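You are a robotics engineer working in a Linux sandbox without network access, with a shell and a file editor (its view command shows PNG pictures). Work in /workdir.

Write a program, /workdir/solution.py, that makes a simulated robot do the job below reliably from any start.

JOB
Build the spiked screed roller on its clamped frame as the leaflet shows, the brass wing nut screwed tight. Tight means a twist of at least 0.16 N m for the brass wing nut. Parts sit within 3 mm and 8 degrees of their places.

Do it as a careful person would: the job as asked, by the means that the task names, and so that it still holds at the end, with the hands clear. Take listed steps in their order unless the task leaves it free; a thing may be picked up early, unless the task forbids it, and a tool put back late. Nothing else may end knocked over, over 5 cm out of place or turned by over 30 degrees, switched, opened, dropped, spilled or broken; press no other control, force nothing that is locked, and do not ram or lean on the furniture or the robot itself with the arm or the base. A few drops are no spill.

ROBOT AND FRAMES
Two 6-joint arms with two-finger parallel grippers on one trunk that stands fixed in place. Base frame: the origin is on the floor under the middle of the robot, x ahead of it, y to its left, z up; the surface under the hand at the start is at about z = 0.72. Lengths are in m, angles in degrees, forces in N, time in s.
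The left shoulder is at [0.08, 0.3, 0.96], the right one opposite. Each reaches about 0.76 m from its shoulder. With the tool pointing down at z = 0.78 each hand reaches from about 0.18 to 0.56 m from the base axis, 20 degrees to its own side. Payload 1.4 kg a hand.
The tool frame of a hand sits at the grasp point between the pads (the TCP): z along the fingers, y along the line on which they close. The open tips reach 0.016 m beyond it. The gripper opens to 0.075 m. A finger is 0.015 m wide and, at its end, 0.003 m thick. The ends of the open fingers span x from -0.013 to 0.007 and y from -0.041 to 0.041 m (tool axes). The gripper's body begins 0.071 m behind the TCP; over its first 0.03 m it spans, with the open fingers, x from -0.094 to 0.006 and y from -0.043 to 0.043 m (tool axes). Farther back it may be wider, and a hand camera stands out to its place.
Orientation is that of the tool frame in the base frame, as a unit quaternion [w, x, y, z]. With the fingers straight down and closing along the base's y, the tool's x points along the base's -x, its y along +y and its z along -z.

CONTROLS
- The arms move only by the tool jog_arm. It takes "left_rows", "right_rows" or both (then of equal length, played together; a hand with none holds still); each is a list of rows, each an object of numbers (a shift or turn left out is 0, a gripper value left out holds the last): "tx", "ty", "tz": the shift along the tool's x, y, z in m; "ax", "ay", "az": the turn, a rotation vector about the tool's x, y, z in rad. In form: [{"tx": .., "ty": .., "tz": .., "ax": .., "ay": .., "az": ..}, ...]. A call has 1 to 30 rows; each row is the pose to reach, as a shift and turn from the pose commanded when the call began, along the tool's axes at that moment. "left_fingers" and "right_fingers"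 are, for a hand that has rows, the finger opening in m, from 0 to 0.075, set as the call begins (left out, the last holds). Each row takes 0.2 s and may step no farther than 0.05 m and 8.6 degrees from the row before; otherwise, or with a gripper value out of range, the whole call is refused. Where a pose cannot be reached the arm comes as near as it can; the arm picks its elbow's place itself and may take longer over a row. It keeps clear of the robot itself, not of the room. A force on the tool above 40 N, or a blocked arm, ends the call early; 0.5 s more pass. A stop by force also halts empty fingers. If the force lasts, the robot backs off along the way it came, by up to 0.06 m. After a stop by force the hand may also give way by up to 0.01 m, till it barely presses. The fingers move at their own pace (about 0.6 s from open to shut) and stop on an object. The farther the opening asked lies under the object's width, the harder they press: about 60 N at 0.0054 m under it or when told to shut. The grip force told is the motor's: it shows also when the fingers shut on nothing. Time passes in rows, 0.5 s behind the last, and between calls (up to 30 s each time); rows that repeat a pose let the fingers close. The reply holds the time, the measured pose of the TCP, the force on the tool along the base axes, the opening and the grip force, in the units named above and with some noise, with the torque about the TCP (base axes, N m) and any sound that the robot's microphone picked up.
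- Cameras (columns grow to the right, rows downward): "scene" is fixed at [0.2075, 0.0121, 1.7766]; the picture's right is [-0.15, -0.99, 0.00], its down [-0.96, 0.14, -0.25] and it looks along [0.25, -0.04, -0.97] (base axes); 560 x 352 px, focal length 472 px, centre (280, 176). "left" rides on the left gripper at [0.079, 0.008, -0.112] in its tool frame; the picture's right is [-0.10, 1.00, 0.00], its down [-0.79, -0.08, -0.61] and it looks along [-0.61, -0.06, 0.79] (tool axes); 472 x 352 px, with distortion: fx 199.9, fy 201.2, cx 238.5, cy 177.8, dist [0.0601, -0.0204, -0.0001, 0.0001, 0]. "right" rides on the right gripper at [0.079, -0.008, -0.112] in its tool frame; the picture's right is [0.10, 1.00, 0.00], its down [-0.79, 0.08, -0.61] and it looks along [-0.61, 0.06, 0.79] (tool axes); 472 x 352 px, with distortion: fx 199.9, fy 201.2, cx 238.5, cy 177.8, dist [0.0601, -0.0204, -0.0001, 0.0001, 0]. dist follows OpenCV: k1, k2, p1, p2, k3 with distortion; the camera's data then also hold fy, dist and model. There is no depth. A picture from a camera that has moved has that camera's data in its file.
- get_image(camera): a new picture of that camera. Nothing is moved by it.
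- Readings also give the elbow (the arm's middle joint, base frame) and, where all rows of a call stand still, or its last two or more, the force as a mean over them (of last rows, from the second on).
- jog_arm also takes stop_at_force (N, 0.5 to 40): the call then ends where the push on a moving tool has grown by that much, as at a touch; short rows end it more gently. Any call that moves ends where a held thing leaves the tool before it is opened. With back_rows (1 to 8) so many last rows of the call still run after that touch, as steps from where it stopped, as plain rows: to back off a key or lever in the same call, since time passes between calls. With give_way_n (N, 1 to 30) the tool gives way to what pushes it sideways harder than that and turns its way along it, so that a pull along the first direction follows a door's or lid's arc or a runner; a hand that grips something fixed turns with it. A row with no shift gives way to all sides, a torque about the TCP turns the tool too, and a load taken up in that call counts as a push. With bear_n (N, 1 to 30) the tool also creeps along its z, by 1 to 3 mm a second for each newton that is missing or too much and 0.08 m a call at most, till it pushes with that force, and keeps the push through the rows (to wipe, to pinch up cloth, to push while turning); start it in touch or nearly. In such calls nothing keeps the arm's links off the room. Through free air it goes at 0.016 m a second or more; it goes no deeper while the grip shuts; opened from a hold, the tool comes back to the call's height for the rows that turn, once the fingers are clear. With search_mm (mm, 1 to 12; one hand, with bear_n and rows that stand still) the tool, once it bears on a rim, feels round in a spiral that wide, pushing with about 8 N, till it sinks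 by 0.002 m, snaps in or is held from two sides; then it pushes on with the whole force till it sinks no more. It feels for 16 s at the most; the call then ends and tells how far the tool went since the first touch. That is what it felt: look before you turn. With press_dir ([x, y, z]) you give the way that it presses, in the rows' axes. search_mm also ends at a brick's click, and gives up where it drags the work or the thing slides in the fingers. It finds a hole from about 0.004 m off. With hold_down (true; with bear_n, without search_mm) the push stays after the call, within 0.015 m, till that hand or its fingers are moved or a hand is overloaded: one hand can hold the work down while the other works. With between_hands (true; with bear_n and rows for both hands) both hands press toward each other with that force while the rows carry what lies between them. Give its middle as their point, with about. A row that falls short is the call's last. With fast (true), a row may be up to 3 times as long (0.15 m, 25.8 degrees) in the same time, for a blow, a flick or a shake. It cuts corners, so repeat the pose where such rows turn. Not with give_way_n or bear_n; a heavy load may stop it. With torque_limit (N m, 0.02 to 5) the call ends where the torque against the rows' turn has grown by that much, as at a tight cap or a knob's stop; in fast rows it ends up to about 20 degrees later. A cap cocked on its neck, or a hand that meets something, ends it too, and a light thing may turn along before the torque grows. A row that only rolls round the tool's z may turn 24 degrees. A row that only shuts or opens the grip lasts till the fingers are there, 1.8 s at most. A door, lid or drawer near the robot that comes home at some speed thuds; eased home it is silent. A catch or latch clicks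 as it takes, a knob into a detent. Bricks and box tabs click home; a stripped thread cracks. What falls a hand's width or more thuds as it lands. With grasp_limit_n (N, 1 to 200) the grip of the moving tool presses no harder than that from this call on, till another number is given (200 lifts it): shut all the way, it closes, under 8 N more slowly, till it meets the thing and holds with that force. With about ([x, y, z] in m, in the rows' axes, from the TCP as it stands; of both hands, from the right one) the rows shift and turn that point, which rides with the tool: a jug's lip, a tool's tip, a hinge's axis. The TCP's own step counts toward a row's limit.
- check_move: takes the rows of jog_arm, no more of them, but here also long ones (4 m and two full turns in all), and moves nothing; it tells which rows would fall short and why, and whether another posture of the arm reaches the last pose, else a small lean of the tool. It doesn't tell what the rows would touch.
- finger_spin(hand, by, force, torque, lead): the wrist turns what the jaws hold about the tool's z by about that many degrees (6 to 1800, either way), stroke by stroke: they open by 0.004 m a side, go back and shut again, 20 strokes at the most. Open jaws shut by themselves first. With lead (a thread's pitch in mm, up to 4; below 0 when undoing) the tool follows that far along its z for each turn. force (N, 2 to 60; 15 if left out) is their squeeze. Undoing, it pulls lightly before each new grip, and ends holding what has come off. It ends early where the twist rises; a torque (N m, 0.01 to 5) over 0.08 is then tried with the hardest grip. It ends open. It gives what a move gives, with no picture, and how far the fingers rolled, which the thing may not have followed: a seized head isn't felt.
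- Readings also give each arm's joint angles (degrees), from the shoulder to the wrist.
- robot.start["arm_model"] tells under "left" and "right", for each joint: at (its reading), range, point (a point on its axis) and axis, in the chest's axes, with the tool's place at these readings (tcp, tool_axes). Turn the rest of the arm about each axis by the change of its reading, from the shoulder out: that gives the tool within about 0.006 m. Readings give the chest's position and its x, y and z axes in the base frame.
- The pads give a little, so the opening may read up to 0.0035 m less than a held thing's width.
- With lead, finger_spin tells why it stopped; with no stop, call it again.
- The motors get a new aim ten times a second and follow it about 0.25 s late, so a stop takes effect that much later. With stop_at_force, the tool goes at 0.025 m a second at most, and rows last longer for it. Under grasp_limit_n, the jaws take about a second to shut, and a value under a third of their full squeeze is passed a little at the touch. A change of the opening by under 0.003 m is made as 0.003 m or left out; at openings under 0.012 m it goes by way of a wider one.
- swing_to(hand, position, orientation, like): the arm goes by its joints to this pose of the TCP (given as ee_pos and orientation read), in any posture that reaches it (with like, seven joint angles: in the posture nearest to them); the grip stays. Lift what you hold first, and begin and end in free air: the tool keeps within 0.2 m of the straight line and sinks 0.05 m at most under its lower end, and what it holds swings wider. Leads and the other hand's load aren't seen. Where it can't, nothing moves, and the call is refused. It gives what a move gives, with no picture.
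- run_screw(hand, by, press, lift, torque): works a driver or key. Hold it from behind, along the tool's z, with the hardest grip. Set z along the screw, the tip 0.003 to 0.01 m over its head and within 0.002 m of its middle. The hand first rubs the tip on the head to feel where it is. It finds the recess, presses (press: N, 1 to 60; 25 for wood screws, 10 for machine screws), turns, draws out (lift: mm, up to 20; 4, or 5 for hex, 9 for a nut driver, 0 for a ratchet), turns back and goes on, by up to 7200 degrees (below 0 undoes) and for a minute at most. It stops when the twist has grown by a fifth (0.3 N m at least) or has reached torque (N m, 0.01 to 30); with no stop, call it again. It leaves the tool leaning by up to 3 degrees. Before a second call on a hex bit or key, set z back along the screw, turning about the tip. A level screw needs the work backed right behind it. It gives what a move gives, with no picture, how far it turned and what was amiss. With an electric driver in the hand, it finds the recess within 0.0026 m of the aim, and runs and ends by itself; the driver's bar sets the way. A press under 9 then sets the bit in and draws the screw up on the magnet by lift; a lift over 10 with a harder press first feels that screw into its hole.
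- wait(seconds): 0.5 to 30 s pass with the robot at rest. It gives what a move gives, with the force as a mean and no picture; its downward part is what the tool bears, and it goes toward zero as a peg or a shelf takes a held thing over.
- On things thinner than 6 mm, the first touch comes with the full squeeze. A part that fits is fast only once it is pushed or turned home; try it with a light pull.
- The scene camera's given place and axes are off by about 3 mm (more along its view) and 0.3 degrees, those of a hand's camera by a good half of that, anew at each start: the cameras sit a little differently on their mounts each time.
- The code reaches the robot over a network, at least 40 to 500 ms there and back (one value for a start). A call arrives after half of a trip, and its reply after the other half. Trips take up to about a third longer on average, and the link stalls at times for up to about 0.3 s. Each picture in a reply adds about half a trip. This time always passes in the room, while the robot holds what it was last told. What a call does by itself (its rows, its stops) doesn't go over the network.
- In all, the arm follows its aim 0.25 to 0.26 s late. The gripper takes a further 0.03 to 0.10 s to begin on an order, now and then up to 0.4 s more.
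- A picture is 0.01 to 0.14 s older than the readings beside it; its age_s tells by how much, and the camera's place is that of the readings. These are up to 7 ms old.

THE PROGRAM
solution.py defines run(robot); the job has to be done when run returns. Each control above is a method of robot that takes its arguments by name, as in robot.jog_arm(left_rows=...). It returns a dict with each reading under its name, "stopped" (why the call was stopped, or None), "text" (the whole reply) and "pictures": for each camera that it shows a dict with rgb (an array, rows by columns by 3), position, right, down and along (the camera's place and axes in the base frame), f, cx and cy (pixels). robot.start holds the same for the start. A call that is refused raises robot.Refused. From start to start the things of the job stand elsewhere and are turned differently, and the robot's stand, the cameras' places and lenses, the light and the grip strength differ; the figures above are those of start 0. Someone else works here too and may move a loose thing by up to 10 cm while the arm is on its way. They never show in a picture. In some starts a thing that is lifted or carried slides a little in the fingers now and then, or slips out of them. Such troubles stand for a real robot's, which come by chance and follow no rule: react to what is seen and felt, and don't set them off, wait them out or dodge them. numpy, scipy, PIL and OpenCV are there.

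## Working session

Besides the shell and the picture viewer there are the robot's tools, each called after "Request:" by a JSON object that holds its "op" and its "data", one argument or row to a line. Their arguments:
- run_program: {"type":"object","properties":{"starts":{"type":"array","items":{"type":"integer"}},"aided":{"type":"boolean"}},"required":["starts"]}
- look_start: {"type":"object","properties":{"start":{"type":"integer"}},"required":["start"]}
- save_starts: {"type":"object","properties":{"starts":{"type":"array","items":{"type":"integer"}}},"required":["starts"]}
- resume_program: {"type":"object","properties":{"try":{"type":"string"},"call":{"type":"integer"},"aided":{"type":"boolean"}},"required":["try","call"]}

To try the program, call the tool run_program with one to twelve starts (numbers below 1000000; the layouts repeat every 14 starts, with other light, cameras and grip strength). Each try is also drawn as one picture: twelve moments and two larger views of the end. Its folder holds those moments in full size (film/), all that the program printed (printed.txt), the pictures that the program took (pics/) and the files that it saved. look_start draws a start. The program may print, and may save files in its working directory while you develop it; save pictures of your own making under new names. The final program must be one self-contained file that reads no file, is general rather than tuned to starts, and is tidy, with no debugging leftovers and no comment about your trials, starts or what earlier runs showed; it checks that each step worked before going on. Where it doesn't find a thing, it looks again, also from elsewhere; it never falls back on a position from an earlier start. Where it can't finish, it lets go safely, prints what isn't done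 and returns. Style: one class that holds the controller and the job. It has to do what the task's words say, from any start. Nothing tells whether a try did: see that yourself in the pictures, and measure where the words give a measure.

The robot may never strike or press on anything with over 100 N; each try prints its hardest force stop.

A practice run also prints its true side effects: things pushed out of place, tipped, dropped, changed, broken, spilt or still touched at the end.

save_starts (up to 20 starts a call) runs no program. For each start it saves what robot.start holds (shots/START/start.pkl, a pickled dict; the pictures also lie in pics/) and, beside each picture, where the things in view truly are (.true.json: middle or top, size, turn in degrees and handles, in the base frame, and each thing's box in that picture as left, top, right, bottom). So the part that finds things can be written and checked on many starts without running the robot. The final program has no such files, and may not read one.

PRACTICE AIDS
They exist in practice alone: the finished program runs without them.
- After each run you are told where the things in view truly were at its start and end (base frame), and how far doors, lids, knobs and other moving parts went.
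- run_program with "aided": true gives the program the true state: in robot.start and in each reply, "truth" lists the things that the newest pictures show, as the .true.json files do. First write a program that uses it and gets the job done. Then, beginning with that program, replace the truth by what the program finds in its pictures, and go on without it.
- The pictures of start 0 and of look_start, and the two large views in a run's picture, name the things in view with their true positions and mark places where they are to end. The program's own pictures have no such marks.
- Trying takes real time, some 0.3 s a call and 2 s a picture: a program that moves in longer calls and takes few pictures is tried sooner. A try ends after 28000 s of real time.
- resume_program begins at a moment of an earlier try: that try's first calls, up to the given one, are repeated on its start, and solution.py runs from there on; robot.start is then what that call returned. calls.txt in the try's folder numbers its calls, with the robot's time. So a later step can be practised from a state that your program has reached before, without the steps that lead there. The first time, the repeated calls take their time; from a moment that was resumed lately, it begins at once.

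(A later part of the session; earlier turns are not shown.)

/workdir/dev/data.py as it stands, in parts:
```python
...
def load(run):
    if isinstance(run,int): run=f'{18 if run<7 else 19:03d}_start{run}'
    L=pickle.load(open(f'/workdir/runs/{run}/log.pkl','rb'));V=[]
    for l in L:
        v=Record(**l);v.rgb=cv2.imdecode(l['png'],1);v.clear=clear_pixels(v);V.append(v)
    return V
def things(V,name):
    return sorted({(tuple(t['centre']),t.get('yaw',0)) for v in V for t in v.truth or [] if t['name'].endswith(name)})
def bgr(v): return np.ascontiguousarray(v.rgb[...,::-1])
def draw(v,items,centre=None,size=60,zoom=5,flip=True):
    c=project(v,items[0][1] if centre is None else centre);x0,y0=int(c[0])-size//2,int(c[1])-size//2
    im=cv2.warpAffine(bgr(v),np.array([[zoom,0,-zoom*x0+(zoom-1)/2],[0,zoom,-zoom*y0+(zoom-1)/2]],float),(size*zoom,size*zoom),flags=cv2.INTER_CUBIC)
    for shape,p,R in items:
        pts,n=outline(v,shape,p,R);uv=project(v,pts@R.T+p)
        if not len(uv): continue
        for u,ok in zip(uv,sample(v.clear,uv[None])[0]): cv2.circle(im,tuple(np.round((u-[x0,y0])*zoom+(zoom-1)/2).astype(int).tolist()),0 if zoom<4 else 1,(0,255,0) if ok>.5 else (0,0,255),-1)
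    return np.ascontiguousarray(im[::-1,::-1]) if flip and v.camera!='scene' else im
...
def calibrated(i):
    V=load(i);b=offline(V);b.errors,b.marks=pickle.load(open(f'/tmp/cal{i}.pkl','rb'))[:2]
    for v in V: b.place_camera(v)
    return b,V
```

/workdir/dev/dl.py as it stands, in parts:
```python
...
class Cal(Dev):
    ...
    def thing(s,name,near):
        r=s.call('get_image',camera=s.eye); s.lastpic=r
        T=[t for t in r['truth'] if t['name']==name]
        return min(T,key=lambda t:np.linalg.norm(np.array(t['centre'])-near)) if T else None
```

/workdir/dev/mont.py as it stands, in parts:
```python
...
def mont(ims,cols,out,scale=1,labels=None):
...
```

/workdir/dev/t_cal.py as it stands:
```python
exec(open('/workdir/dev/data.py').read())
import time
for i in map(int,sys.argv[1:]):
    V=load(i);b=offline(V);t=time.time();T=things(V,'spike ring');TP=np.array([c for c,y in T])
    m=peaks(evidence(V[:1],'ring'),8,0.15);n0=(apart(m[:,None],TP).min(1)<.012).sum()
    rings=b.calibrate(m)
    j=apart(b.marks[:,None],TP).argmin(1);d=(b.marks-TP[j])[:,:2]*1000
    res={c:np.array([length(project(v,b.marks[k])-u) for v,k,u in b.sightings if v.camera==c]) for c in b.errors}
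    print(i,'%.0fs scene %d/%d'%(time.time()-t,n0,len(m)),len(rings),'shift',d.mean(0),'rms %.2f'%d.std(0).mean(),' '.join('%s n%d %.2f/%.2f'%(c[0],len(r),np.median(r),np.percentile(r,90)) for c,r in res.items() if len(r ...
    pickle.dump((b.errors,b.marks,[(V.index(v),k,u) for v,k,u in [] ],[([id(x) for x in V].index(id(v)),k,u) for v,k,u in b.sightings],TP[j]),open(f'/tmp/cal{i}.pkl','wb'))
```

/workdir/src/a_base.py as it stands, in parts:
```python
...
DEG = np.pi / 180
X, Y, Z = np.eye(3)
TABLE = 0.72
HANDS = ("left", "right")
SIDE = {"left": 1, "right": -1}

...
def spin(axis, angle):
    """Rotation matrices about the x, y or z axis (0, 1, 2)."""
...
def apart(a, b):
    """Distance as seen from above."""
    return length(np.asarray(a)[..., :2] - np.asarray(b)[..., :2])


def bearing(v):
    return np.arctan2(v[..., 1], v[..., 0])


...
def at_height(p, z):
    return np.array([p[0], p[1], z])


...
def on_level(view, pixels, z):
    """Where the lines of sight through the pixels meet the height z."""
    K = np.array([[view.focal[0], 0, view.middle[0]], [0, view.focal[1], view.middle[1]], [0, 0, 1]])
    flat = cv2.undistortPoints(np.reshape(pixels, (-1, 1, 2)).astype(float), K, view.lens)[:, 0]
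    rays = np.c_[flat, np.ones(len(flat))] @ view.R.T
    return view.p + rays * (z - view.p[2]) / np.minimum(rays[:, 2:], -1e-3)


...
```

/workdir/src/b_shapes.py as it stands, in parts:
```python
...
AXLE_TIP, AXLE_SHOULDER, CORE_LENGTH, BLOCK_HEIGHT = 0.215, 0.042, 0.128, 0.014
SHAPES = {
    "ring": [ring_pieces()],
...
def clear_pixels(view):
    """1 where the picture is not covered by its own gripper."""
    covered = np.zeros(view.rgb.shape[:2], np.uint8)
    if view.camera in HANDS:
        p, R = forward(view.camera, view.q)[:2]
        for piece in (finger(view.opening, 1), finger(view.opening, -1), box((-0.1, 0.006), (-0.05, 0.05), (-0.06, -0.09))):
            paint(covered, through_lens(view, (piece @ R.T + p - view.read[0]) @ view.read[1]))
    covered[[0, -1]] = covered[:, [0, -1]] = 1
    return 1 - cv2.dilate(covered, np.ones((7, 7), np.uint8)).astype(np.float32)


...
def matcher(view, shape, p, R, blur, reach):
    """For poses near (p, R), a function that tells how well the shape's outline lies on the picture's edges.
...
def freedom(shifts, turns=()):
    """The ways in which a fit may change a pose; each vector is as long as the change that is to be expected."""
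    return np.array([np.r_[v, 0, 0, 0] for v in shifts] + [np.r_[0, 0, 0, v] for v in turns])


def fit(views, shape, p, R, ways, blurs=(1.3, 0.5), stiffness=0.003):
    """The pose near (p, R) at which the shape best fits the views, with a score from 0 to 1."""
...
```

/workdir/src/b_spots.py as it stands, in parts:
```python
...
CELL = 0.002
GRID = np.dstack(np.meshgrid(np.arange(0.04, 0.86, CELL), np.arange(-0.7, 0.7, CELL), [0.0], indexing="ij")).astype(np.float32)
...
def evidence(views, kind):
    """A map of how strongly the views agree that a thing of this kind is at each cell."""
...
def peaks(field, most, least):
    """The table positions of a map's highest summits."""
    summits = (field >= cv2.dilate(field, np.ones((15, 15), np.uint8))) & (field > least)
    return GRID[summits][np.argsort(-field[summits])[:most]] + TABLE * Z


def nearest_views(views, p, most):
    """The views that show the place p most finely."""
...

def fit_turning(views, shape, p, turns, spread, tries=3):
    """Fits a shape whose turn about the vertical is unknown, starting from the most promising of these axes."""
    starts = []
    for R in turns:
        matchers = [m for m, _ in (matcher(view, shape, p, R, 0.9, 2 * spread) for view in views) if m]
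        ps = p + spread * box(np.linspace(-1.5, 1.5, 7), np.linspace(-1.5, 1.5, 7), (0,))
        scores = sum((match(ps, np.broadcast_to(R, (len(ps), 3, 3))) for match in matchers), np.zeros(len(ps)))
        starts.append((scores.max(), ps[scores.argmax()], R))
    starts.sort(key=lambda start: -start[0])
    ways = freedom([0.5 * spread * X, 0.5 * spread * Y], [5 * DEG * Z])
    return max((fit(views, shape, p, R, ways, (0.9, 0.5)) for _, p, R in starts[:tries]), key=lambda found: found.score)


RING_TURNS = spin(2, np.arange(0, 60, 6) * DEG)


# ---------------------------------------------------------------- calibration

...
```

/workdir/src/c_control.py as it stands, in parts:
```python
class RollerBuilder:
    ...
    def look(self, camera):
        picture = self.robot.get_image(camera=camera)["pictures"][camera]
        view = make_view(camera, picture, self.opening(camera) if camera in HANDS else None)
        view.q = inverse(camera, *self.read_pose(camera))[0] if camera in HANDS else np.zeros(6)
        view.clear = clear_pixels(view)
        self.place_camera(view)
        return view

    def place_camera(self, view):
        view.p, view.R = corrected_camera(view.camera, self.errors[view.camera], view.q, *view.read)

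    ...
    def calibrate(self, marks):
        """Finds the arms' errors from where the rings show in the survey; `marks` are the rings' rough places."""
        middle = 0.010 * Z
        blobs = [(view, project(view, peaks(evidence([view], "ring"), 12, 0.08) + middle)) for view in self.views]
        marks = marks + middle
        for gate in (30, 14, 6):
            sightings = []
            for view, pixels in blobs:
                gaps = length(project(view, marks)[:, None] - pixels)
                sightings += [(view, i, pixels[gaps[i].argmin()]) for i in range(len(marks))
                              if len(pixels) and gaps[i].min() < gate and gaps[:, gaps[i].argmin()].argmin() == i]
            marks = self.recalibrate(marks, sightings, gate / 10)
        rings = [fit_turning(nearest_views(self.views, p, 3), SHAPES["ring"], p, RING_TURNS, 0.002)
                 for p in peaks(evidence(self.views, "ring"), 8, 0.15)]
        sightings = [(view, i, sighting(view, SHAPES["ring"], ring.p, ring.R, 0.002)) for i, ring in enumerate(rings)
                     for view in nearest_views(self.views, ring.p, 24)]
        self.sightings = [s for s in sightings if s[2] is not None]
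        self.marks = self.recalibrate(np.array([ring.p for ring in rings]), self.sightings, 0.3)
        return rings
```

```bash
cd /workdir && cat dev/mont.py && cat > /tmp/a.py <<'E'
exec(open('/workdir/dev/data.py').read())
V=load(0)
ims=[bgr(V[0])]+[np.ascontiguousarray(bgr(V[k])[::-1,::-1]) for k in (7,21,25)]
ims=[cv2.resize(i,None,fx=1.6,fy=1.6,interpolation=cv2.INTER_CUBIC) for i in ims]
H=max(i.shape[0] for i in ims);W=max(i.shape[1] for i in ims)
ims=[cv2.copyMakeBorder(i,0,H-i.shape[0],0,W-i.shape[1],0) for i in ims]
cv2.imwrite('/workdir/v/a.png',np.vstack([np.hstack(ims[:2]),np.hstack(ims[2:])]))
for t in V[0].truth: print(t)
E
python /tmp/a.py
```

```text
import sys,glob,cv2,numpy as np
def mont(ims,cols,out,scale=1,labels=None):
    H=max(i.shape[0] for i in ims);W=max(i.shape[1] for i in ims)
    o=[]
    for k,i in enumerate(ims):
        c=np.zeros((H,W,3),np.uint8);c[:i.shape[0],:i.shape[1]]=i
        c=cv2.resize(c,None,fx=scale,fy=scale,interpolation=cv2.INTER_CUBIC if scale>1 else cv2.INTER_AREA)
        if labels: cv2.putText(c,str(labels[k]),(3,14),0,0.5,(0,255,255),1)
        o.append(c)
    while len(o)%cols:o.append(np.zeros_like(o[0]))
    cv2.imwrite(out,np.vstack([np.hstack(o[r:r+cols]) for r in range(0,len(o),cols)]))
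if __name__=='__main__':
    cols=int(sys.argv[1]);sc=float(sys.argv[2]);fs=sys.argv[3:]
    mont([cv2.imread(f) for f in fs],cols,'/workdir/v/a.png',sc,[f.split('/')[-1][:-4] for f in fs])
{'name': 'six-sided core', 'centre': [0.508, -0.156, 0.798], 'size': [0.02, 0.023, 0.128], 'yaw': -96.0, 'tilt': 0, 'foot_top_z': [0.734, 0.862]}
{'name': 'spike ring', 'centre': [0.308, -0.086, 0.728], 'size': [0.058, 0.057, 0.016], 'yaw': 174.0, 'tilt': 0, 'foot_top_z': [0.72, 0.736]}
{'name': 'spike ring', 'centre': [0.394, -0.1, 0.728], 'size': [0.058, 0.057, 0.016], 'yaw': -7.0, 'tilt': 0, 'foot_top_z': [0.72, 0.736]}
{'name': 'spike ring', 'centre': [0.439, 0.061, 0.728], 'size': [0.058, 0.057, 0.016], 'yaw': -27.0, 'tilt': 0, 'foot_top_z': [0.72, 0.736]}
{'name': 'spike ring', 'centre': [0.443, 0.186, 0.728], 'size': [0.058, 0.057, 0.016], 'yaw': -119.0, 'tilt': 0, 'foot_top_z': [0.72, 0.736]}
{'name': 'spike ring', 'centre': [0.33, 0.232, 0.728], 'size': [0.058, 0.057, 0.016], 'yaw': 45.0, 'tilt': 0, 'foot_top_z': [0.72, 0.736]}
{'name': 'spike ring', 'centre': [0.539, 0.131, 0.728], 'size': [0.058, 0.057, 0.016], 'yaw': -2.0, 'tilt': 0, 'foot_top_z': [0.72, 0.736]}
{'name': 'spike ring', 'centre': [0.633, 0.009, 0.728], 'size': [0.058, 0.057, 0.016], 'yaw': 121.0, 'tilt': 0, 'foot_top_z': [0.72, 0.736]}
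{'name': 'spike ring', 'centre': [0.645, 0.155, 0.728], 'size': [0.058, 0.057, 0.016], 'yaw': -83.0, 'tilt': 0, 'foot_top_z': [0.72, 0.736]}
{'name': 'end disc', 'centre': [0.574, -0.259, 0.726], 'size': [0.04, 0.04, 0.012], 'yaw': 6.0, 'tilt': 0, 'foot_top_z': [0.72, 0.732]}
{'name': 'end disc', 'centre': [0.433, -0.184, 0.726], 'size': [0.04, 0.04, 0.012], 'yaw': 179.0, 'tilt': 0, 'foot_top_z': [0.72, 0.732]}
{'name': 'steel collar', 'centre': [0.424, -0.308, 0.725], 'size': [0.018, 0.018, 0.01], 'yaw': -45.0, 'tilt': 0, 'foot_top_z': [0.72, 0.73]}
{'name': 'brass wing nut', 'centre': [0.434, -0.378, 0.728], 'size': [0.04, 0.016, 0.021], 'yaw': 26.0, 'tilt': 90, 'foot_top_z': [0.72, 0.736]}
{'name': 'long walnut block', 'centre': [0.343, 0.445, 0.73], 'size': [0.105, 0.035, 0.02], 'yaw': -90.0, 'tilt': 0, 'foot_top_z': [0.72, 0.74]}
{'name': 'blue mailer left front ear', 'centre': [0.315, -0.593, 0.721], 'handles': [[0.319, -0.576, 0.721]], 'moves': 'turns', 'axis': [1.0, 0.0, 0.0], 'pivot': [0.313, -0.615, 0.721], 'now': -0.0, 'shut_open': [90.0, 0.0]}
{'name': 'blue mailer left inner wall', 'centre': [0.396, -0.514, 0.721], 'handles': [[0.396, -0.492, 0.721]], 'moves': 'turns', 'axis': [1.0, 0.0, 0.0], 'pivot': [0.396, -0.544, 0.721], 'now': -0.0, 'shut_open': [90.0, 0.0]}
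```

View /workdir/v/a.png

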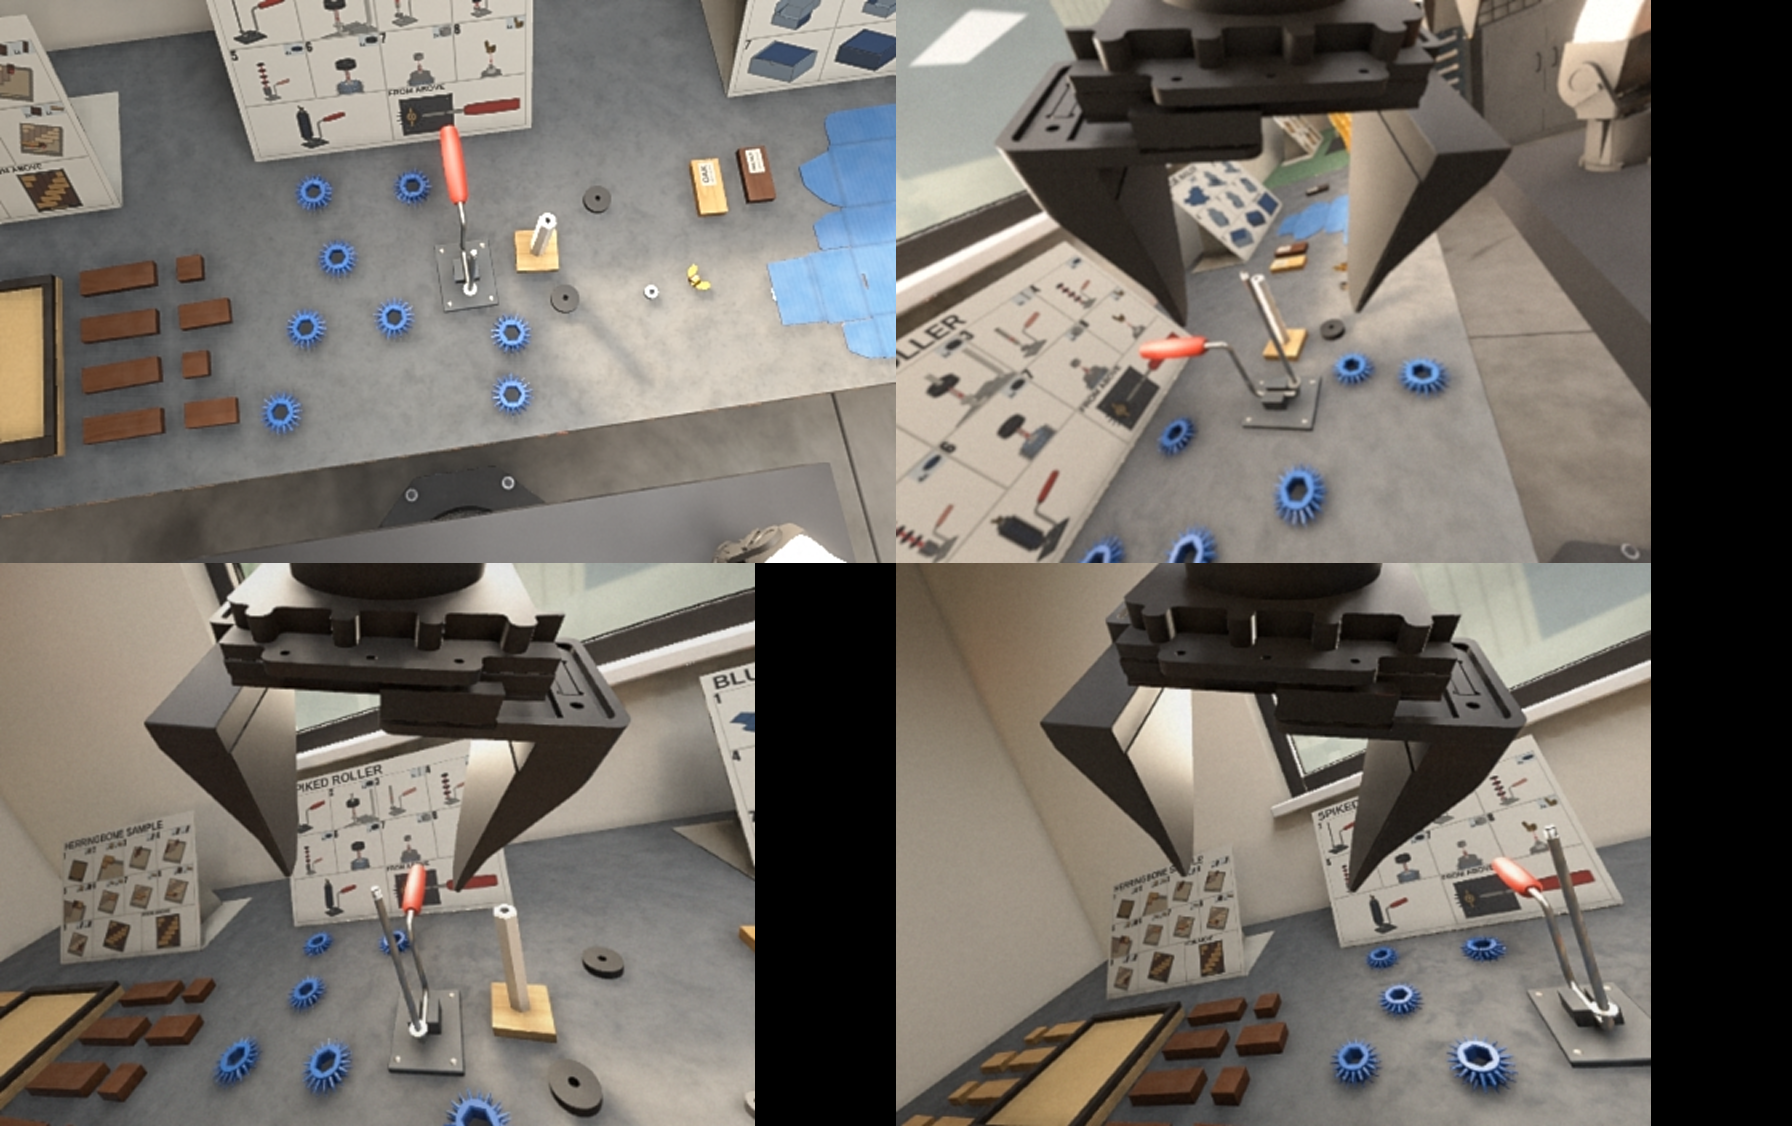

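```bash
cd /workdir && python - <<'E'
import re
s=open('src/b_spots.py').read()
s=s.replace('''RING_TURNS = spin(2, np.arange(0, 60, 6) * DEG)
''','''def standing(yaws):
    return [Record(R=spin(2, yaw * DEG), offset=np.zeros(3)) for yaw in yaws]


# For each kind, the ways in which it may rest on the table.
RESTS = {"ring": standing(range(0, 20, 4)), "disc": standing([0]), "collar": standing([0])}


def find(views, kind, most, least=0.05):
    """The places in the views that look most like things of this kind, the likeliest first."""
    found = [fit_turning(nearest_views(views, p, 4), SHAPES[kind], p, RESTS[kind], 0.002)
             for p in peaks(evidence(views, kind), most, least)]
    return sorted(found, key=lambda thing: -thing.score)
''')
s=s.replace('''    for R in turns:
        matchers = [m for m, _ in (matcher(view, shape, p, R, 0.9, 2 * spread) for view in views) if m]
        ps = p + spread''','''    for rest in rests:
        R = rest.R
        matchers = [m for m, _ in (matcher(view, shape, p + rest.offset, R, 0.9, 2 * spread) for view in views) if m]
        ps = p + rest.offset + spread''').replace("p, turns, spread, tries=3","p, rests, spread, tries=2")
open('src/b_spots.py','w').write(s)
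s=open('src/c_control.py').read()
s=s.replace('''        rings = [fit_turning(nearest_views(self.views, p, 3), SHAPES["ring"], p, RING_TURNS, 0.002)
                 for p in peaks(evidence(self.views, "ring"), 8, 0.15)]
''','''        rings = find(self.views, "ring", 12)[:8]
''')
open('src/c_control.py','w').write(s)
s=open('dev/t_cal.py').read()
s=s.replace("m=peaks(evidence(V[:1],'ring'),8,0.15);","m=np.array([t.p for t in find(V[:1],'ring',14)[:8]]);")
open('dev/t_cal.py','w').write(s)
E
(python dev/t_cal.py 0 1 2 3 4 5 6 > /tmp/o1 2>&1 &  python dev/t_cal.py 7 8 9 10 11 12 13 > /tmp/o2 2>&1; wait); cat /tmp/o1 /tmp/o2
```

```text
0 9s scene 8/8 8 shift [-4.97 -2.74] rms 1.05 l n73 0.37/0.64 r n81 0.27/0.60 s n8 0.19/0.26 yaw [ 20. -20.  -0.  20.  20.  21.   0.  -0.]
1 8s scene 8/8 8 shift [ 14.87 -52.22] rms 84.83 l n63 0.22/0.72 r n68 0.36/0.75 s n7 0.24/0.34 yaw [-20.   1.   0.   0.   1.   0. -20.  -0.]
2 9s scene 8/8 8 shift [ 0.84 -0.78] rms 0.89 l n58 0.29/0.71 r n92 0.26/0.55 s n8 0.15/0.46 yaw [-19.  20.  20.  -0.  21.  20.  -9.  21.]
3 9s scene 8/8 8 shift [-3.34  0.67] rms 0.88 l n65 0.30/0.59 r n69 0.31/0.93 s n7 0.14/0.26 yaw [-19.   0.  20.  -0.  10.  -1.  -0.   0.]
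4 9s scene 8/8 8 shift [ 18.71 -73.82] rms 119.26 l n61 0.29/0.68 r n69 0.29/0.52 s n7 0.24/0.42 yaw [-20.   1.  20.  21.  10. -20.   0.  24.]
5 9s scene 8/8 8 shift [-1.36  4.23] rms 1.08 l n70 0.30/0.53 r n79 0.28/0.76 s n8 0.17/0.33 yaw [  1.   0.  20. -19.   1.  21.  20.  21.]
6 9s scene 8/8 8 shift [ 23.13 -94.14] rms 154.29 l n64 0.25/0.62 r n77 0.30/0.63 s n7 0.25/0.30 yaw [-20. -30.   0. -20.   1.   0.  20. -20.]
7 9s scene 8/8 8 shift [-0.42 -2.55] rms 1.01 l n66 0.35/0.76 r n78 0.28/0.64 s n8 0.30/0.46 yaw [ 20.  21. -20. -20.  21.   0.  20. -20.]
8 7s scene 8/8 8 shift [ 2.05 -1.93] rms 0.61 l n81 0.28/0.48 r n47 0.31/0.51 s n8 0.08/0.14 yaw [ -0.  21. -20. -21.  20.  20. -21.  21.]
9 9s scene 8/8 8 shift [ 0.18 -0.17] rms 0.86 l n49 0.25/0.56 r n89 0.27/0.65 s n8 0.18/0.36 yaw [ 20. -20.  20.  21. -20. -18. -20.   2.]
10 9s scene 8/8 8 shift [ 0.46 -0.51] rms 0.86 l n68 0.32/0.72 r n82 0.27/0.56 s n8 0.15/0.30 yaw [-20.  -0.  -0.  21.  20. -20. -21.   0.]
11 9s scene 8/8 8 shift [ 39.28 -63.26] rms 135.03 l n60 0.31/0.80 r n77 0.32/0.73 s n6 0.13/0.17 yaw [21. 20. 20. 21. 21. -8. -0. 21.]
12 9s scene 8/8 8 shift [ 0.29 -0.33] rms 0.61 l n73 0.37/0.68 r n75 0.34/0.72 s n8 0.26/0.41 yaw [ -0.   0.  21. -19. -19. -20. -20. -19.]
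13 9s scene 8/8 8 shift [-8.31 -2.58] rms 0.54 l n78 0.33/0.61 r n86 0.26/0.60 s n8 0.15/0.32 yaw [  0.  20.  22.  -0.   0. -20. -19.   1.]
```

```bash
cd /workdir && python - <<'E'
s=open('src/c_control.py').read()
s=s.replace('''        rings = find(self.views, "ring", 12)[:8]
''','''        rings = [fit_turning(nearest_views(self.views, p, 4), SHAPES["ring"], p, RESTS["ring"], 0.002) for p in marks - middle]
''')
open('src/c_control.py','w').write(s)
E
(python dev/t_cal.py 0 1 2 3 4 5 6 > /tmp/o1 2>&1 &  python dev/t_cal.py 7 8 9 10 11 12 13 > /tmp/o2 2>&1; wait); cat /tmp/o1 /tmp/o2 | cut -c1-60
cat > dev/t_find.py <<'E'
exec(open('/workdir/dev/data.py').read())
import time
NAME=dict(ring='spike ring',disc='end disc',collar='steel collar',core='six-sided core',nut='brass wing nut')
kind=sys.argv[1];most=int(sys.argv[2]);only=sys.argv[3]
for i in map(int,sys.argv[4:]) if sys.argv[4:] else range(14):
    b,V=calibrated(i);t=time.time();TP=np.array([c for c,y in things(V,NAME[kind])])
    sh=(b.marks-pickle.load(open(f'/tmp/cal{i}.pkl','rb'))[4]).mean(0)*[1,1,0]
    W=V[:1] if only=='s' else V
    ev=evidence(W,kind)
    F=find(W,kind,most,0.01)
    def e(p): k=np.round((p[:2]-GRID[0,0,:2])/CELL).astype(int);return ev[max(k[0]-4,0):k[0]+5,max(k[1]-4,0):k[1]+5].max()
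    print(i,'%.0fs'%(time.time()-t),' '.join(('*%.1f'%(1000*apart(f.p-sh,TP).min()) if apart(f.p-sh,TP).min()<.012 else '')+'(%.2f %.2f)'%(f.score,e(f.p)) for f in F),flush=True)
E
python dev/t_find.py ring 11 m 1 4 6 11
```

```text
0 8s scene 8/8 8 shift [-4.64 -2.77] rms 0.99 l n73 0.34/0.6
1 7s scene 8/8 8 shift [3.78 1.31] rms 0.67 l n65 0.27/0.83 
2 8s scene 8/8 8 shift [ 0.87 -1.4 ] rms 0.64 l n58 0.29/0.5
3 9s scene 8/8 8 shift [-3.16  0.25] rms 0.86 l n66 0.31/0.5
4 8s scene 8/8 8 shift [-0.99 -2.27] rms 0.99 l n64 0.34/0.7
5 8s scene 8/8 8 shift [-1.11  4.34] rms 0.96 l n71 0.28/0.5
6 8s scene 8/8 8 shift [-2.07 -1.63] rms 0.92 l n63 0.24/0.7
7 7s scene 8/8 8 shift [-0.28 -2.37] rms 1.08 l n66 0.32/0.6
8 6s scene 8/8 8 shift [ 2.04 -1.98] rms 0.59 l n82 0.28/0.4
9 8s scene 8/8 8 shift [ 0.15 -0.02] rms 0.91 l n49 0.25/0.5
10 8s scene 8/8 8 shift [ 0.27 -0.62] rms 0.92 l n68 0.31/0.
11 8s scene 8/8 8 shift [1.02 1.1 ] rms 0.96 l n65 0.37/0.81
12 8s scene 8/8 8 shift [-1.04 -0.93] rms 0.60 l n73 0.36/0.
13 8s scene 8/8 8 shift [-8.02 -2.66] rms 0.54 l n78 0.33/0.
1 4s *0.2(0.24 0.68) *0.5(0.22 0.68) *1.4(0.20 0.70) *0.3(0.20 0.64) *1.9(0.19 0.53) *1.2(0.17 0.61) *1.0(0.16 0.62) *1.7(0.15 0.56) (0.14 0.29) (0.12 0.31) (0.01 0.16)
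4 5s *1.6(0.20 0.58) *0.3(0.20 0.63) *1.8(0.19 0.69) *0.5(0.18 0.67) *0.7(0.17 0.66) *1.1(0.16 0.64) *2.1(0.15 0.57) *2.7(0.14 0.63) (0.08 0.30) (0.07 0.29) (0.04 0.25)
6 4s *2.0(0.23 0.68) *1.3(0.23 0.59) *1.2(0.22 0.64) *1.2(0.22 0.62) *1.0(0.18 0.60) *1.6(0.18 0.61) *1.9(0.16 0.66) *2.3(0.16 0.55) (0.13 0.19) (0.12 0.22) (0.08 0.29)
11 4s *0.6(0.24 0.60) *0.8(0.21 0.63) *1.3(0.20 0.66) *0.5(0.20 0.63) *1.9(0.16 0.64) *2.4(0.16 0.58) *0.7(0.15 0.67) (0.15 0.25) *4.0(0.14 0.55) (0.13 0.26) (0.01 0.12)
```

```bash
cd /workdir && python - <<'E'
s=open('src/b_spots.py').read()
a=s.index('def standing(yaws)');b=s.index('# ---------------------------------------------------------------- calibration')
s=s[:a]+'''def resting(kind, tilt, yaws, floor=0.0):
    """The axes of a part that rests with this tilt, and the way from its middle on the table to its origin."""
    rests = []
    for R in spin(2, np.array(yaws) * DEG) @ spin(0, tilt * DEG):
        points = np.vstack(SHAPES[kind][0]) @ R.T
        rests.append(Record(R=R, offset=at_height(-R[:, 2] * HEIGHT[kind] / 2, floor - points[:, 2].min())))
    return rests


# For each kind, the ways in which it may rest on the table.
RESTS = {"ring": resting("ring", 0, range(0, 20, 4)), "disc": resting("disc", 0, [0]), "collar": resting("collar", 0, [0]),
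         "core": resting("core", 0, range(0, 60, 10), BLOCK_HEIGHT),
         "nut": sum((resting("nut", tilt, range(0, 360 if tilt else 180, 15)) for tilt in (0, 90, 120)), [])}


def find(views, kind, most, least=0.05):
    """The places in the views that look most like things of this kind, the likeliest first."""
    found = []
    field = evidence(views, kind)
    for p in peaks(field, most, least):
        found.append(fit_turning(nearest_views(views, p, 4), SHAPES[kind], p, RESTS[kind], 0.002))
        found[-1].likeness = found[-1].score * field[tuple(np.round((p - GRID[0, 0])[:2] / CELL).astype(int))]
    return sorted(found, key=lambda thing: -thing.likeness)


'''+s[b:]
open('src/b_spots.py','w').write(s)
s=open('src/b_shapes.py').read()
s=s.replace('''SHAPES = {''','''HEIGHT = {"ring": 0.016, "disc": 0.012, "collar": 0.010, "core": CORE_LENGTH, "nut": 0.021}
SHAPES = {''')
open('src/b_shapes.py','w').write(s)
E
(python dev/t_find.py disc 4 m > /tmp/o1 2>&1 &  python dev/t_find.py collar 4 m > /tmp/o2 2>&1; wait); cat /tmp/o1 /tmp/o2
(python dev/t_find.py core 3 m > /tmp/o1 2>&1 &  python dev/t_find.py nut 3 m > /tmp/o2 2>&1; wait); cat /tmp/o1 /tmp/o2
```

```text
0 5s *2.3(0.56 0.65) *2.9(0.58 0.59) (0.24 0.44) (0.17 0.40)
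1 4s *2.8(0.67 0.63) *1.2(0.56 0.59) (0.14 0.42) (0.14 0.43)
2 5s *1.2(0.44 0.67) *1.0(0.49 0.58) (0.18 0.37) (0.16 0.37)
3 4s *1.2(0.47 0.71) *2.2(0.50 0.44) (0.28 0.42) (0.21 0.41)
4 5s *0.8(0.58 0.73) *0.4(0.57 0.73) (0.29 0.42) (0.27 0.37)
5 5s *3.7(0.69 0.72) *1.4(0.54 0.74) (0.17 0.40) (0.09 0.39)
6 5s *2.2(0.58 0.75) *2.5(0.53 0.65) (0.12 0.38) (0.09 0.36)
7 4s *1.8(0.65 0.68) *1.4(0.52 0.52) (0.18 0.38) (0.17 0.40)
8 4s *1.9(0.60 0.51) *1.2(0.52 0.50) (0.21 0.42) (0.19 0.41)
9 4s *1.8(0.58 0.71) *2.3(0.52 0.57) (0.26 0.36) (0.15 0.35)
10 4s *2.3(0.61 0.72) *0.7(0.59 0.71) (0.17 0.35) (0.12 0.36)
11 5s *3.5(0.62 0.64) *4.3(0.65 0.57) (0.17 0.43) (0.16 0.43)
12 5s *1.4(0.60 0.67) *0.5(0.50 0.62) (0.22 0.37) (0.12 0.35)
13 5s *2.7(0.62 0.69) *2.8(0.58 0.66) (0.20 0.41) (0.18 0.41)
0 4s *2.4(0.47 0.47) (0.40 0.49) (0.39 0.48) (0.32 0.47)
1 3s *1.2(0.49 0.67) (0.41 0.57) (0.36 0.52) (0.33 0.51)
2 4s *1.3(0.48 0.54) (0.40 0.52) (0.39 0.45) (0.26 0.46)
3 3s (0.49 0.60) *0.0(0.51 0.57) (0.38 0.45) (0.34 0.46)
4 3s *2.0(0.54 0.57) (0.41 0.50) (0.38 0.51) (0.40 0.46)
5 3s *3.5(0.64 0.63) (0.35 0.44) (0.32 0.45) (0.32 0.43)
6 4s *2.9(0.58 0.71) (0.32 0.49) (0.33 0.46) (0.28 0.44)
7 4s *1.9(0.59 0.50) (0.35 0.55) (0.37 0.45) (0.34 0.44)
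8 4s *1.0(0.54 0.59) (0.38 0.56) (0.33 0.48) (0.28 0.45)
9 4s *1.6(0.56 0.64) (0.34 0.44) (0.31 0.45) (0.28 0.42)
10 4s *1.1(0.41 0.59) (0.41 0.44) (0.36 0.45) (0.27 0.43)
11 4s *3.4(0.59 0.55) (0.38 0.52) (0.41 0.44) (0.30 0.46)
12 3s (0.39 0.48) (0.33 0.44) (0.28 0.49) (0.26 0.45)
13 4s *2.8(0.50 0.56) (0.39 0.48) (0.37 0.47) (0.34 0.45)
0 6s *2.4(0.52 0.91) (0.11 0.30) (0.09 0.36)
1 5s *1.6(0.51 0.79) (0.11 0.42) (0.07 0.33)
2 5s *0.2(0.35 0.65) (0.10 0.35) (-0.01 0.41)
3 5s *2.3(0.48 0.92) (0.07 0.34) (0.04 0.42)
4 5s *2.5(0.43 0.65) (0.06 0.31) (0.00 0.37)
5 4s *2.6(0.46 0.82) (0.08 0.38) (0.07 0.44)
6 5s *1.5(0.34 0.66) (0.10 0.41) (0.02 0.46)
7 5s *1.2(0.47 0.79) (0.09 0.28) (0.02 0.28)
8 4s *1.5(0.31 0.49) (0.07 0.35) (-0.01 0.36)
9 5s *2.6(0.51 0.81) (0.08 0.32) (0.02 0.41)
10 5s *1.9(0.41 0.68) (0.10 0.38) (-0.01 0.40)
11 5s *1.8(0.50 0.88) (0.10 0.45) (0.03 0.33)
12 5s *1.2(0.36 0.78) (0.08 0.32) (0.03 0.31)
13 5s *2.5(0.47 0.65) (0.02 0.30) (0.01 0.36)
0 3s (0.45 0.30) (0.34 0.15) (0.17 0.13)
1 3s *9.6(0.42 0.37) (0.36 0.16) (0.40 0.12)
2 3s (0.36 0.30) (0.40 0.13) (0.23 0.14)
3 3s *10.0(0.41 0.30) (0.33 0.14) (0.20 0.15)
4 3s *10.4(0.35 0.39) (0.36 0.16) (0.28 0.16)
5 3s *9.1(0.42 0.43) (0.34 0.17) (0.31 0.14)
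6 2s *9.7(0.44 0.21) (0.34 0.22) (0.26 0.18)
7 2s *9.9(0.40 0.26) (0.35 0.13) (0.16 0.15)
8 2s *10.0(0.43 0.30) (0.29 0.14) (0.19 0.13)
9 3s *10.8(0.43 0.36) (0.34 0.15) (0.23 0.18)
10 2s (0.43 0.40) (0.40 0.18) (0.32 0.17)
11 2s (0.47 0.36) (0.32 0.15) (0.18 0.14)
12 2s *11.6(0.46 0.39) (0.30 0.19) (0.23 0.15)
13 2s (0.37 0.29) (0.34 0.17) (0.30 0.17)
```

```bash
cd /workdir && cat > /tmp/a.py <<'E'
exec(open('/workdir/dev/data.py').read())
ims=[]
for i in (0,3,10,12):
    b,V=calibrated(i);TP=np.array([c for c,y in things(V,'steel collar')])
    sh=(b.marks-pickle.load(open(f'/tmp/cal{i}.pkl','rb'))[4]).mean(0)*[1,1,0]
    p=at_height(TP[0]+sh,TABLE)
    W=nearest_views(V,p,4);print(i,TP,len(nearest_views(V,p,30)))
    f=fit_turning(W,SHAPES['collar'],p,RESTS['collar'],.002);print(f.score)
    W=[V[0]]+W
    ims+=[draw(v,[],centre=p+.005*Z,size=36,zoom=5) for v in W]+[np.zeros((180,180,3),np.uint8)]*(5-len(W))
    F=[f for f in find(V,'collar',4,.01) if apart(f.p,p)>.01][:3]
    print([f.p for f in F])
    ims+=[draw(nearest_views(V,f.p,1)[0],[(SHAPES['collar'],f.p,f.R)],size=36,zoom=5) for f in F]
mont(ims,8,'/workdir/v/a.png')
E
python /tmp/a.py
```

```text
0 [[ 0.42 -0.31  0.72]] 14
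0.4719678680299821
[array([ 0.31, -0.09,  0.72]), array([0.54, 0.12, 0.72]), array([0.44, 0.06, 0.72])]
3 [[ 0.26 -0.2   0.72]] 12
0.5045673602365648
[array([ 0.26, -0.28,  0.72]), array([ 0.46, -0.02,  0.72]), array([ 0.35, -0.03,  0.72])]
10 [[0.27 0.13 0.72]] 14
0.4059652970556687
[array([0.47, 0.25, 0.72]), array([0.31, 0.05, 0.72]), array([0.35, 0.26, 0.72])]
12 [[ 0.17 -0.15  0.72]] 9
0.24939957272074048
[array([0.3 , 0.01, 0.72]), array([ 0.41, -0.02,  0.72]), array([ 0.28, -0.13,  0.72])]
```

View /workdir/v/a.png

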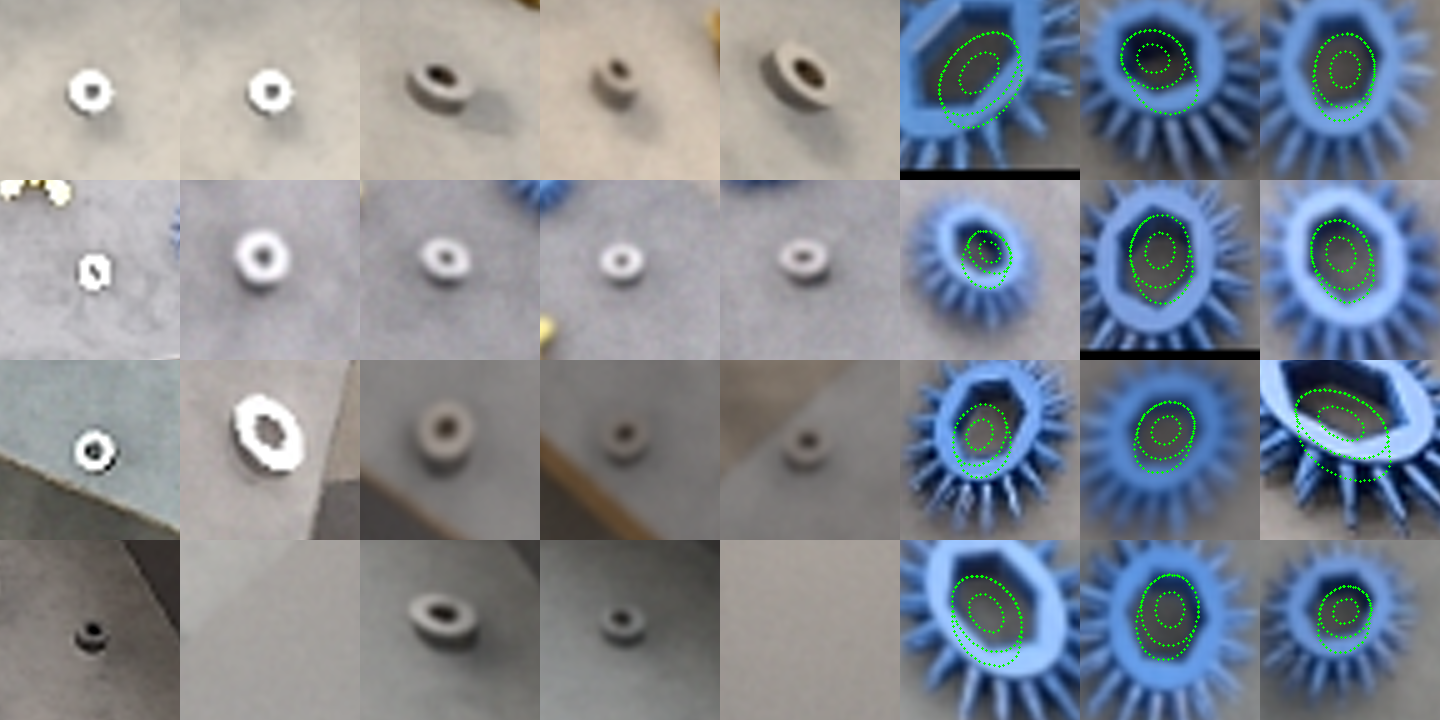

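```bash
cd /workdir && python - <<'E'
s=open('src/b_shapes.py').read()
s=s.replace('''    """1 where the picture is not covered by its own gripper."""
    covered = np.zeros(view.rgb.shape[:2], np.uint8)
''','''    """1 where the picture is not covered by its own gripper or by the robot's chest."""
    rows, columns = view.rgb.shape[:2]
    coarse = np.dstack(np.meshgrid(np.arange(2, columns, 4), np.arange(2, rows, 4)))
    chest = False
    for z in (0.88, 0.92, 0.96):
        if view.p[2] > z:
            x, y, _ = on_level(view, coarse, z).T
            chest = chest | (x < CHEST_FRONT) & (abs(y) < 0.36)
    covered = cv2.resize((np.zeros(len(coarse.reshape(-1, 2)), np.uint8) | chest).reshape(coarse.shape[:2]), (columns, rows))
''')
open('src/b_shapes.py','w').write(s)
s=open('src/a_base.py').read()
s=s.replace('TABLE = 0.72\n','TABLE = 0.72\nCHEST_FRONT = 0.115\n')
open('src/a_base.py','w').write(s)
s=open('src/b_spots.py').read()
s=s.replace('''def find(views, kind, most, least=0.05):
    """The places in the views that look most like things of this kind, the likeliest first."""
    found = []
    field = evidence(views, kind)
    for p in peaks(field, most, least):''','''def find(views, kind, most, allowed=1.0):
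    """The places in the views that look most like things of this kind, the likeliest first."""
    found = []
    field = evidence(views, kind) * allowed
    for p in peaks(field, most, 0.05):''')
s=s.replace('''# ---------------------------------------------------------------- calibration''','''def find_frame(views):
    """The frame, found by its red handle."""
    field = evidence(views, "frame")
    offsets = np.dstack(np.meshgrid(*[np.arange(-40, 41) * CELL] * 2, [0], indexing="ij"))
    starts = []
    for R in spin(2, np.arange(0, 180, 5) * DEG):
        along, across, _ = np.moveaxis(abs(offsets @ R), -1, 0)
        bar, around = (along < 0.056) & (across < 0.012), (along < 0.072) & (across < 0.03)
        response = cv2.filter2D(field, -1, (2 * bar / bar.sum() - around / around.sum()).astype(np.float32))
        starts.append((response.max(), peaks(response, 1, -1)[0], R))
    _, handle, R = max(starts, key=lambda start: start[0])
    found = []
    for R in (R, R @ spin(2, np.pi)):
        p = handle - 0.155 * R[:, 0]
        near = nearest_views(views, p + 0.1 * Z, 12)
        for spread, blurs in ((0.005, (3, 1.5)), (0.0015, (1.0, 0.5))):
            frame = fit(near, SHAPES["frame"], p, R, freedom([spread * X, spread * Y], [6 * spread * Z]), blurs)
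            p, R = frame.p, frame.R
        found.append(frame)
    return max(found, key=lambda frame: frame.score)


# ---------------------------------------------------------------- calibration''')
open('src/b_spots.py','w').write(s)
s=open('src/c_control.py').read()
s=s.replace('''        view.clear = clear_pixels(view)
        self.place_camera(view)
''','''        self.place_camera(view)
        view.clear = clear_pixels(view)
''')
open('src/c_control.py','w').write(s)
s=open('dev/t_find.py').read().replace("find(W,kind,most,0.01)","find(W,kind,most,(apart(GRID[:,:,None],b.marks).min(-1)>.035) if kind!='ring' else 1)")
open('dev/t_find.py','w').write(s)
E
cat > /tmp/a.py <<'E'
exec(open('/workdir/dev/data.py').read())
import time
ims=[];out={}
for i in range(14):
    b,V=calibrated(i);t=time.time();f=find_frame(V);out[i]=(f.p,f.R)
    print(i,'%.1fs'%(time.time()-t),f.p*1000,'%.1f'%(bearing(f.R[:,0])/DEG),'%.2f'%f.score,flush=True)
    if i in (0,3,8,12):
        W=nearest_views(V,f.p+.1*Z,6)
        ims+=[draw(v,[(SHAPES['frame'],f.p,f.R)],centre=f.p+.1*Z+.06*f.R[:,0],size=200,zoom=2) for v in (W[0],W[2],W[4],V[0])]
mont(ims,4,'/workdir/v/a.png');pickle.dump(out,open('/tmp/frames.pkl','wb'))
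E
(python dev/t_find.py collar 4 m > /tmp/o2 2>&1 & python /tmp/a.py; wait); cat /tmp/o2
```

```text
0 2.4s [453.79 -51.8  720.  ] 0.2 0.36
1 2.2s [412.79 -97.81 720.  ] 0.1 0.38
2 2.3s [459.43  50.11 720.  ] -0.6 0.38
3 2.4s [404.83 -98.   720.  ] -0.1 0.36
4 2.3s [457.3   98.86 720.  ] -0.0 0.39
5 2.3s [457.95 -95.02 720.  ] 0.4 0.40
6 2.2s [456.07  49.92 720.  ] -0.1 0.40
7 2.3s [457.76 -51.39 720.  ] -0.2 0.38
8 2.3s [ 410.08 -252.53  720.  ] 0.1 0.37
9 2.3s [457.82 101.28 720.  ] -0.3 0.39
10 2.4s [458.82   0.31 720.  ] 0.1 0.37
11 2.5s [410.29 -97.69 720.  ] 0.5 0.39
12 2.6s [ 394.46 -111.81  720.  ] -45.0 0.43
13 2.4s [501.46  -0.85 720.  ] -0.3 0.37
0 4s *2.4(0.47 0.47) (0.21 0.36) (0.20 0.37) (0.12 0.37)
1 4s *1.2(0.49 0.67) (0.33 0.38) (0.24 0.42) (0.23 0.41)
2 4s *1.3(0.48 0.54) (0.20 0.37) (0.21 0.35) (0.13 0.38)
3 4s *0.0(0.51 0.57) (0.25 0.40) (0.25 0.36) (0.15 0.39)
4 4s *2.0(0.54 0.57) (0.20 0.30) (0.15 0.34) (0.11 0.32)
5 4s *3.5(0.64 0.63) (0.30 0.42) (0.18 0.37) (0.18 0.34)
6 4s *2.9(0.58 0.71) (0.27 0.42) (0.23 0.35) (0.17 0.31)
7 4s *1.9(0.59 0.50) (0.25 0.35) (0.20 0.37) (0.18 0.38)
8 4s *1.0(0.54 0.59) (0.28 0.45) (0.26 0.42) (0.21 0.40)
9 4s *1.6(0.56 0.64) (0.28 0.42) (0.25 0.38) (0.15 0.36)
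10 4s *1.5(0.47 0.63) (0.24 0.41) (0.19 0.36) (0.19 0.32)
11 4s *3.4(0.59 0.55) (0.26 0.38) (0.26 0.35) (0.18 0.34)
12 4s *0.6(0.33 0.36) (0.26 0.45) (0.21 0.42) (0.22 0.35)
13 4s *2.8(0.50 0.56) (0.21 0.39) (0.21 0.38) (0.16 0.37)
```

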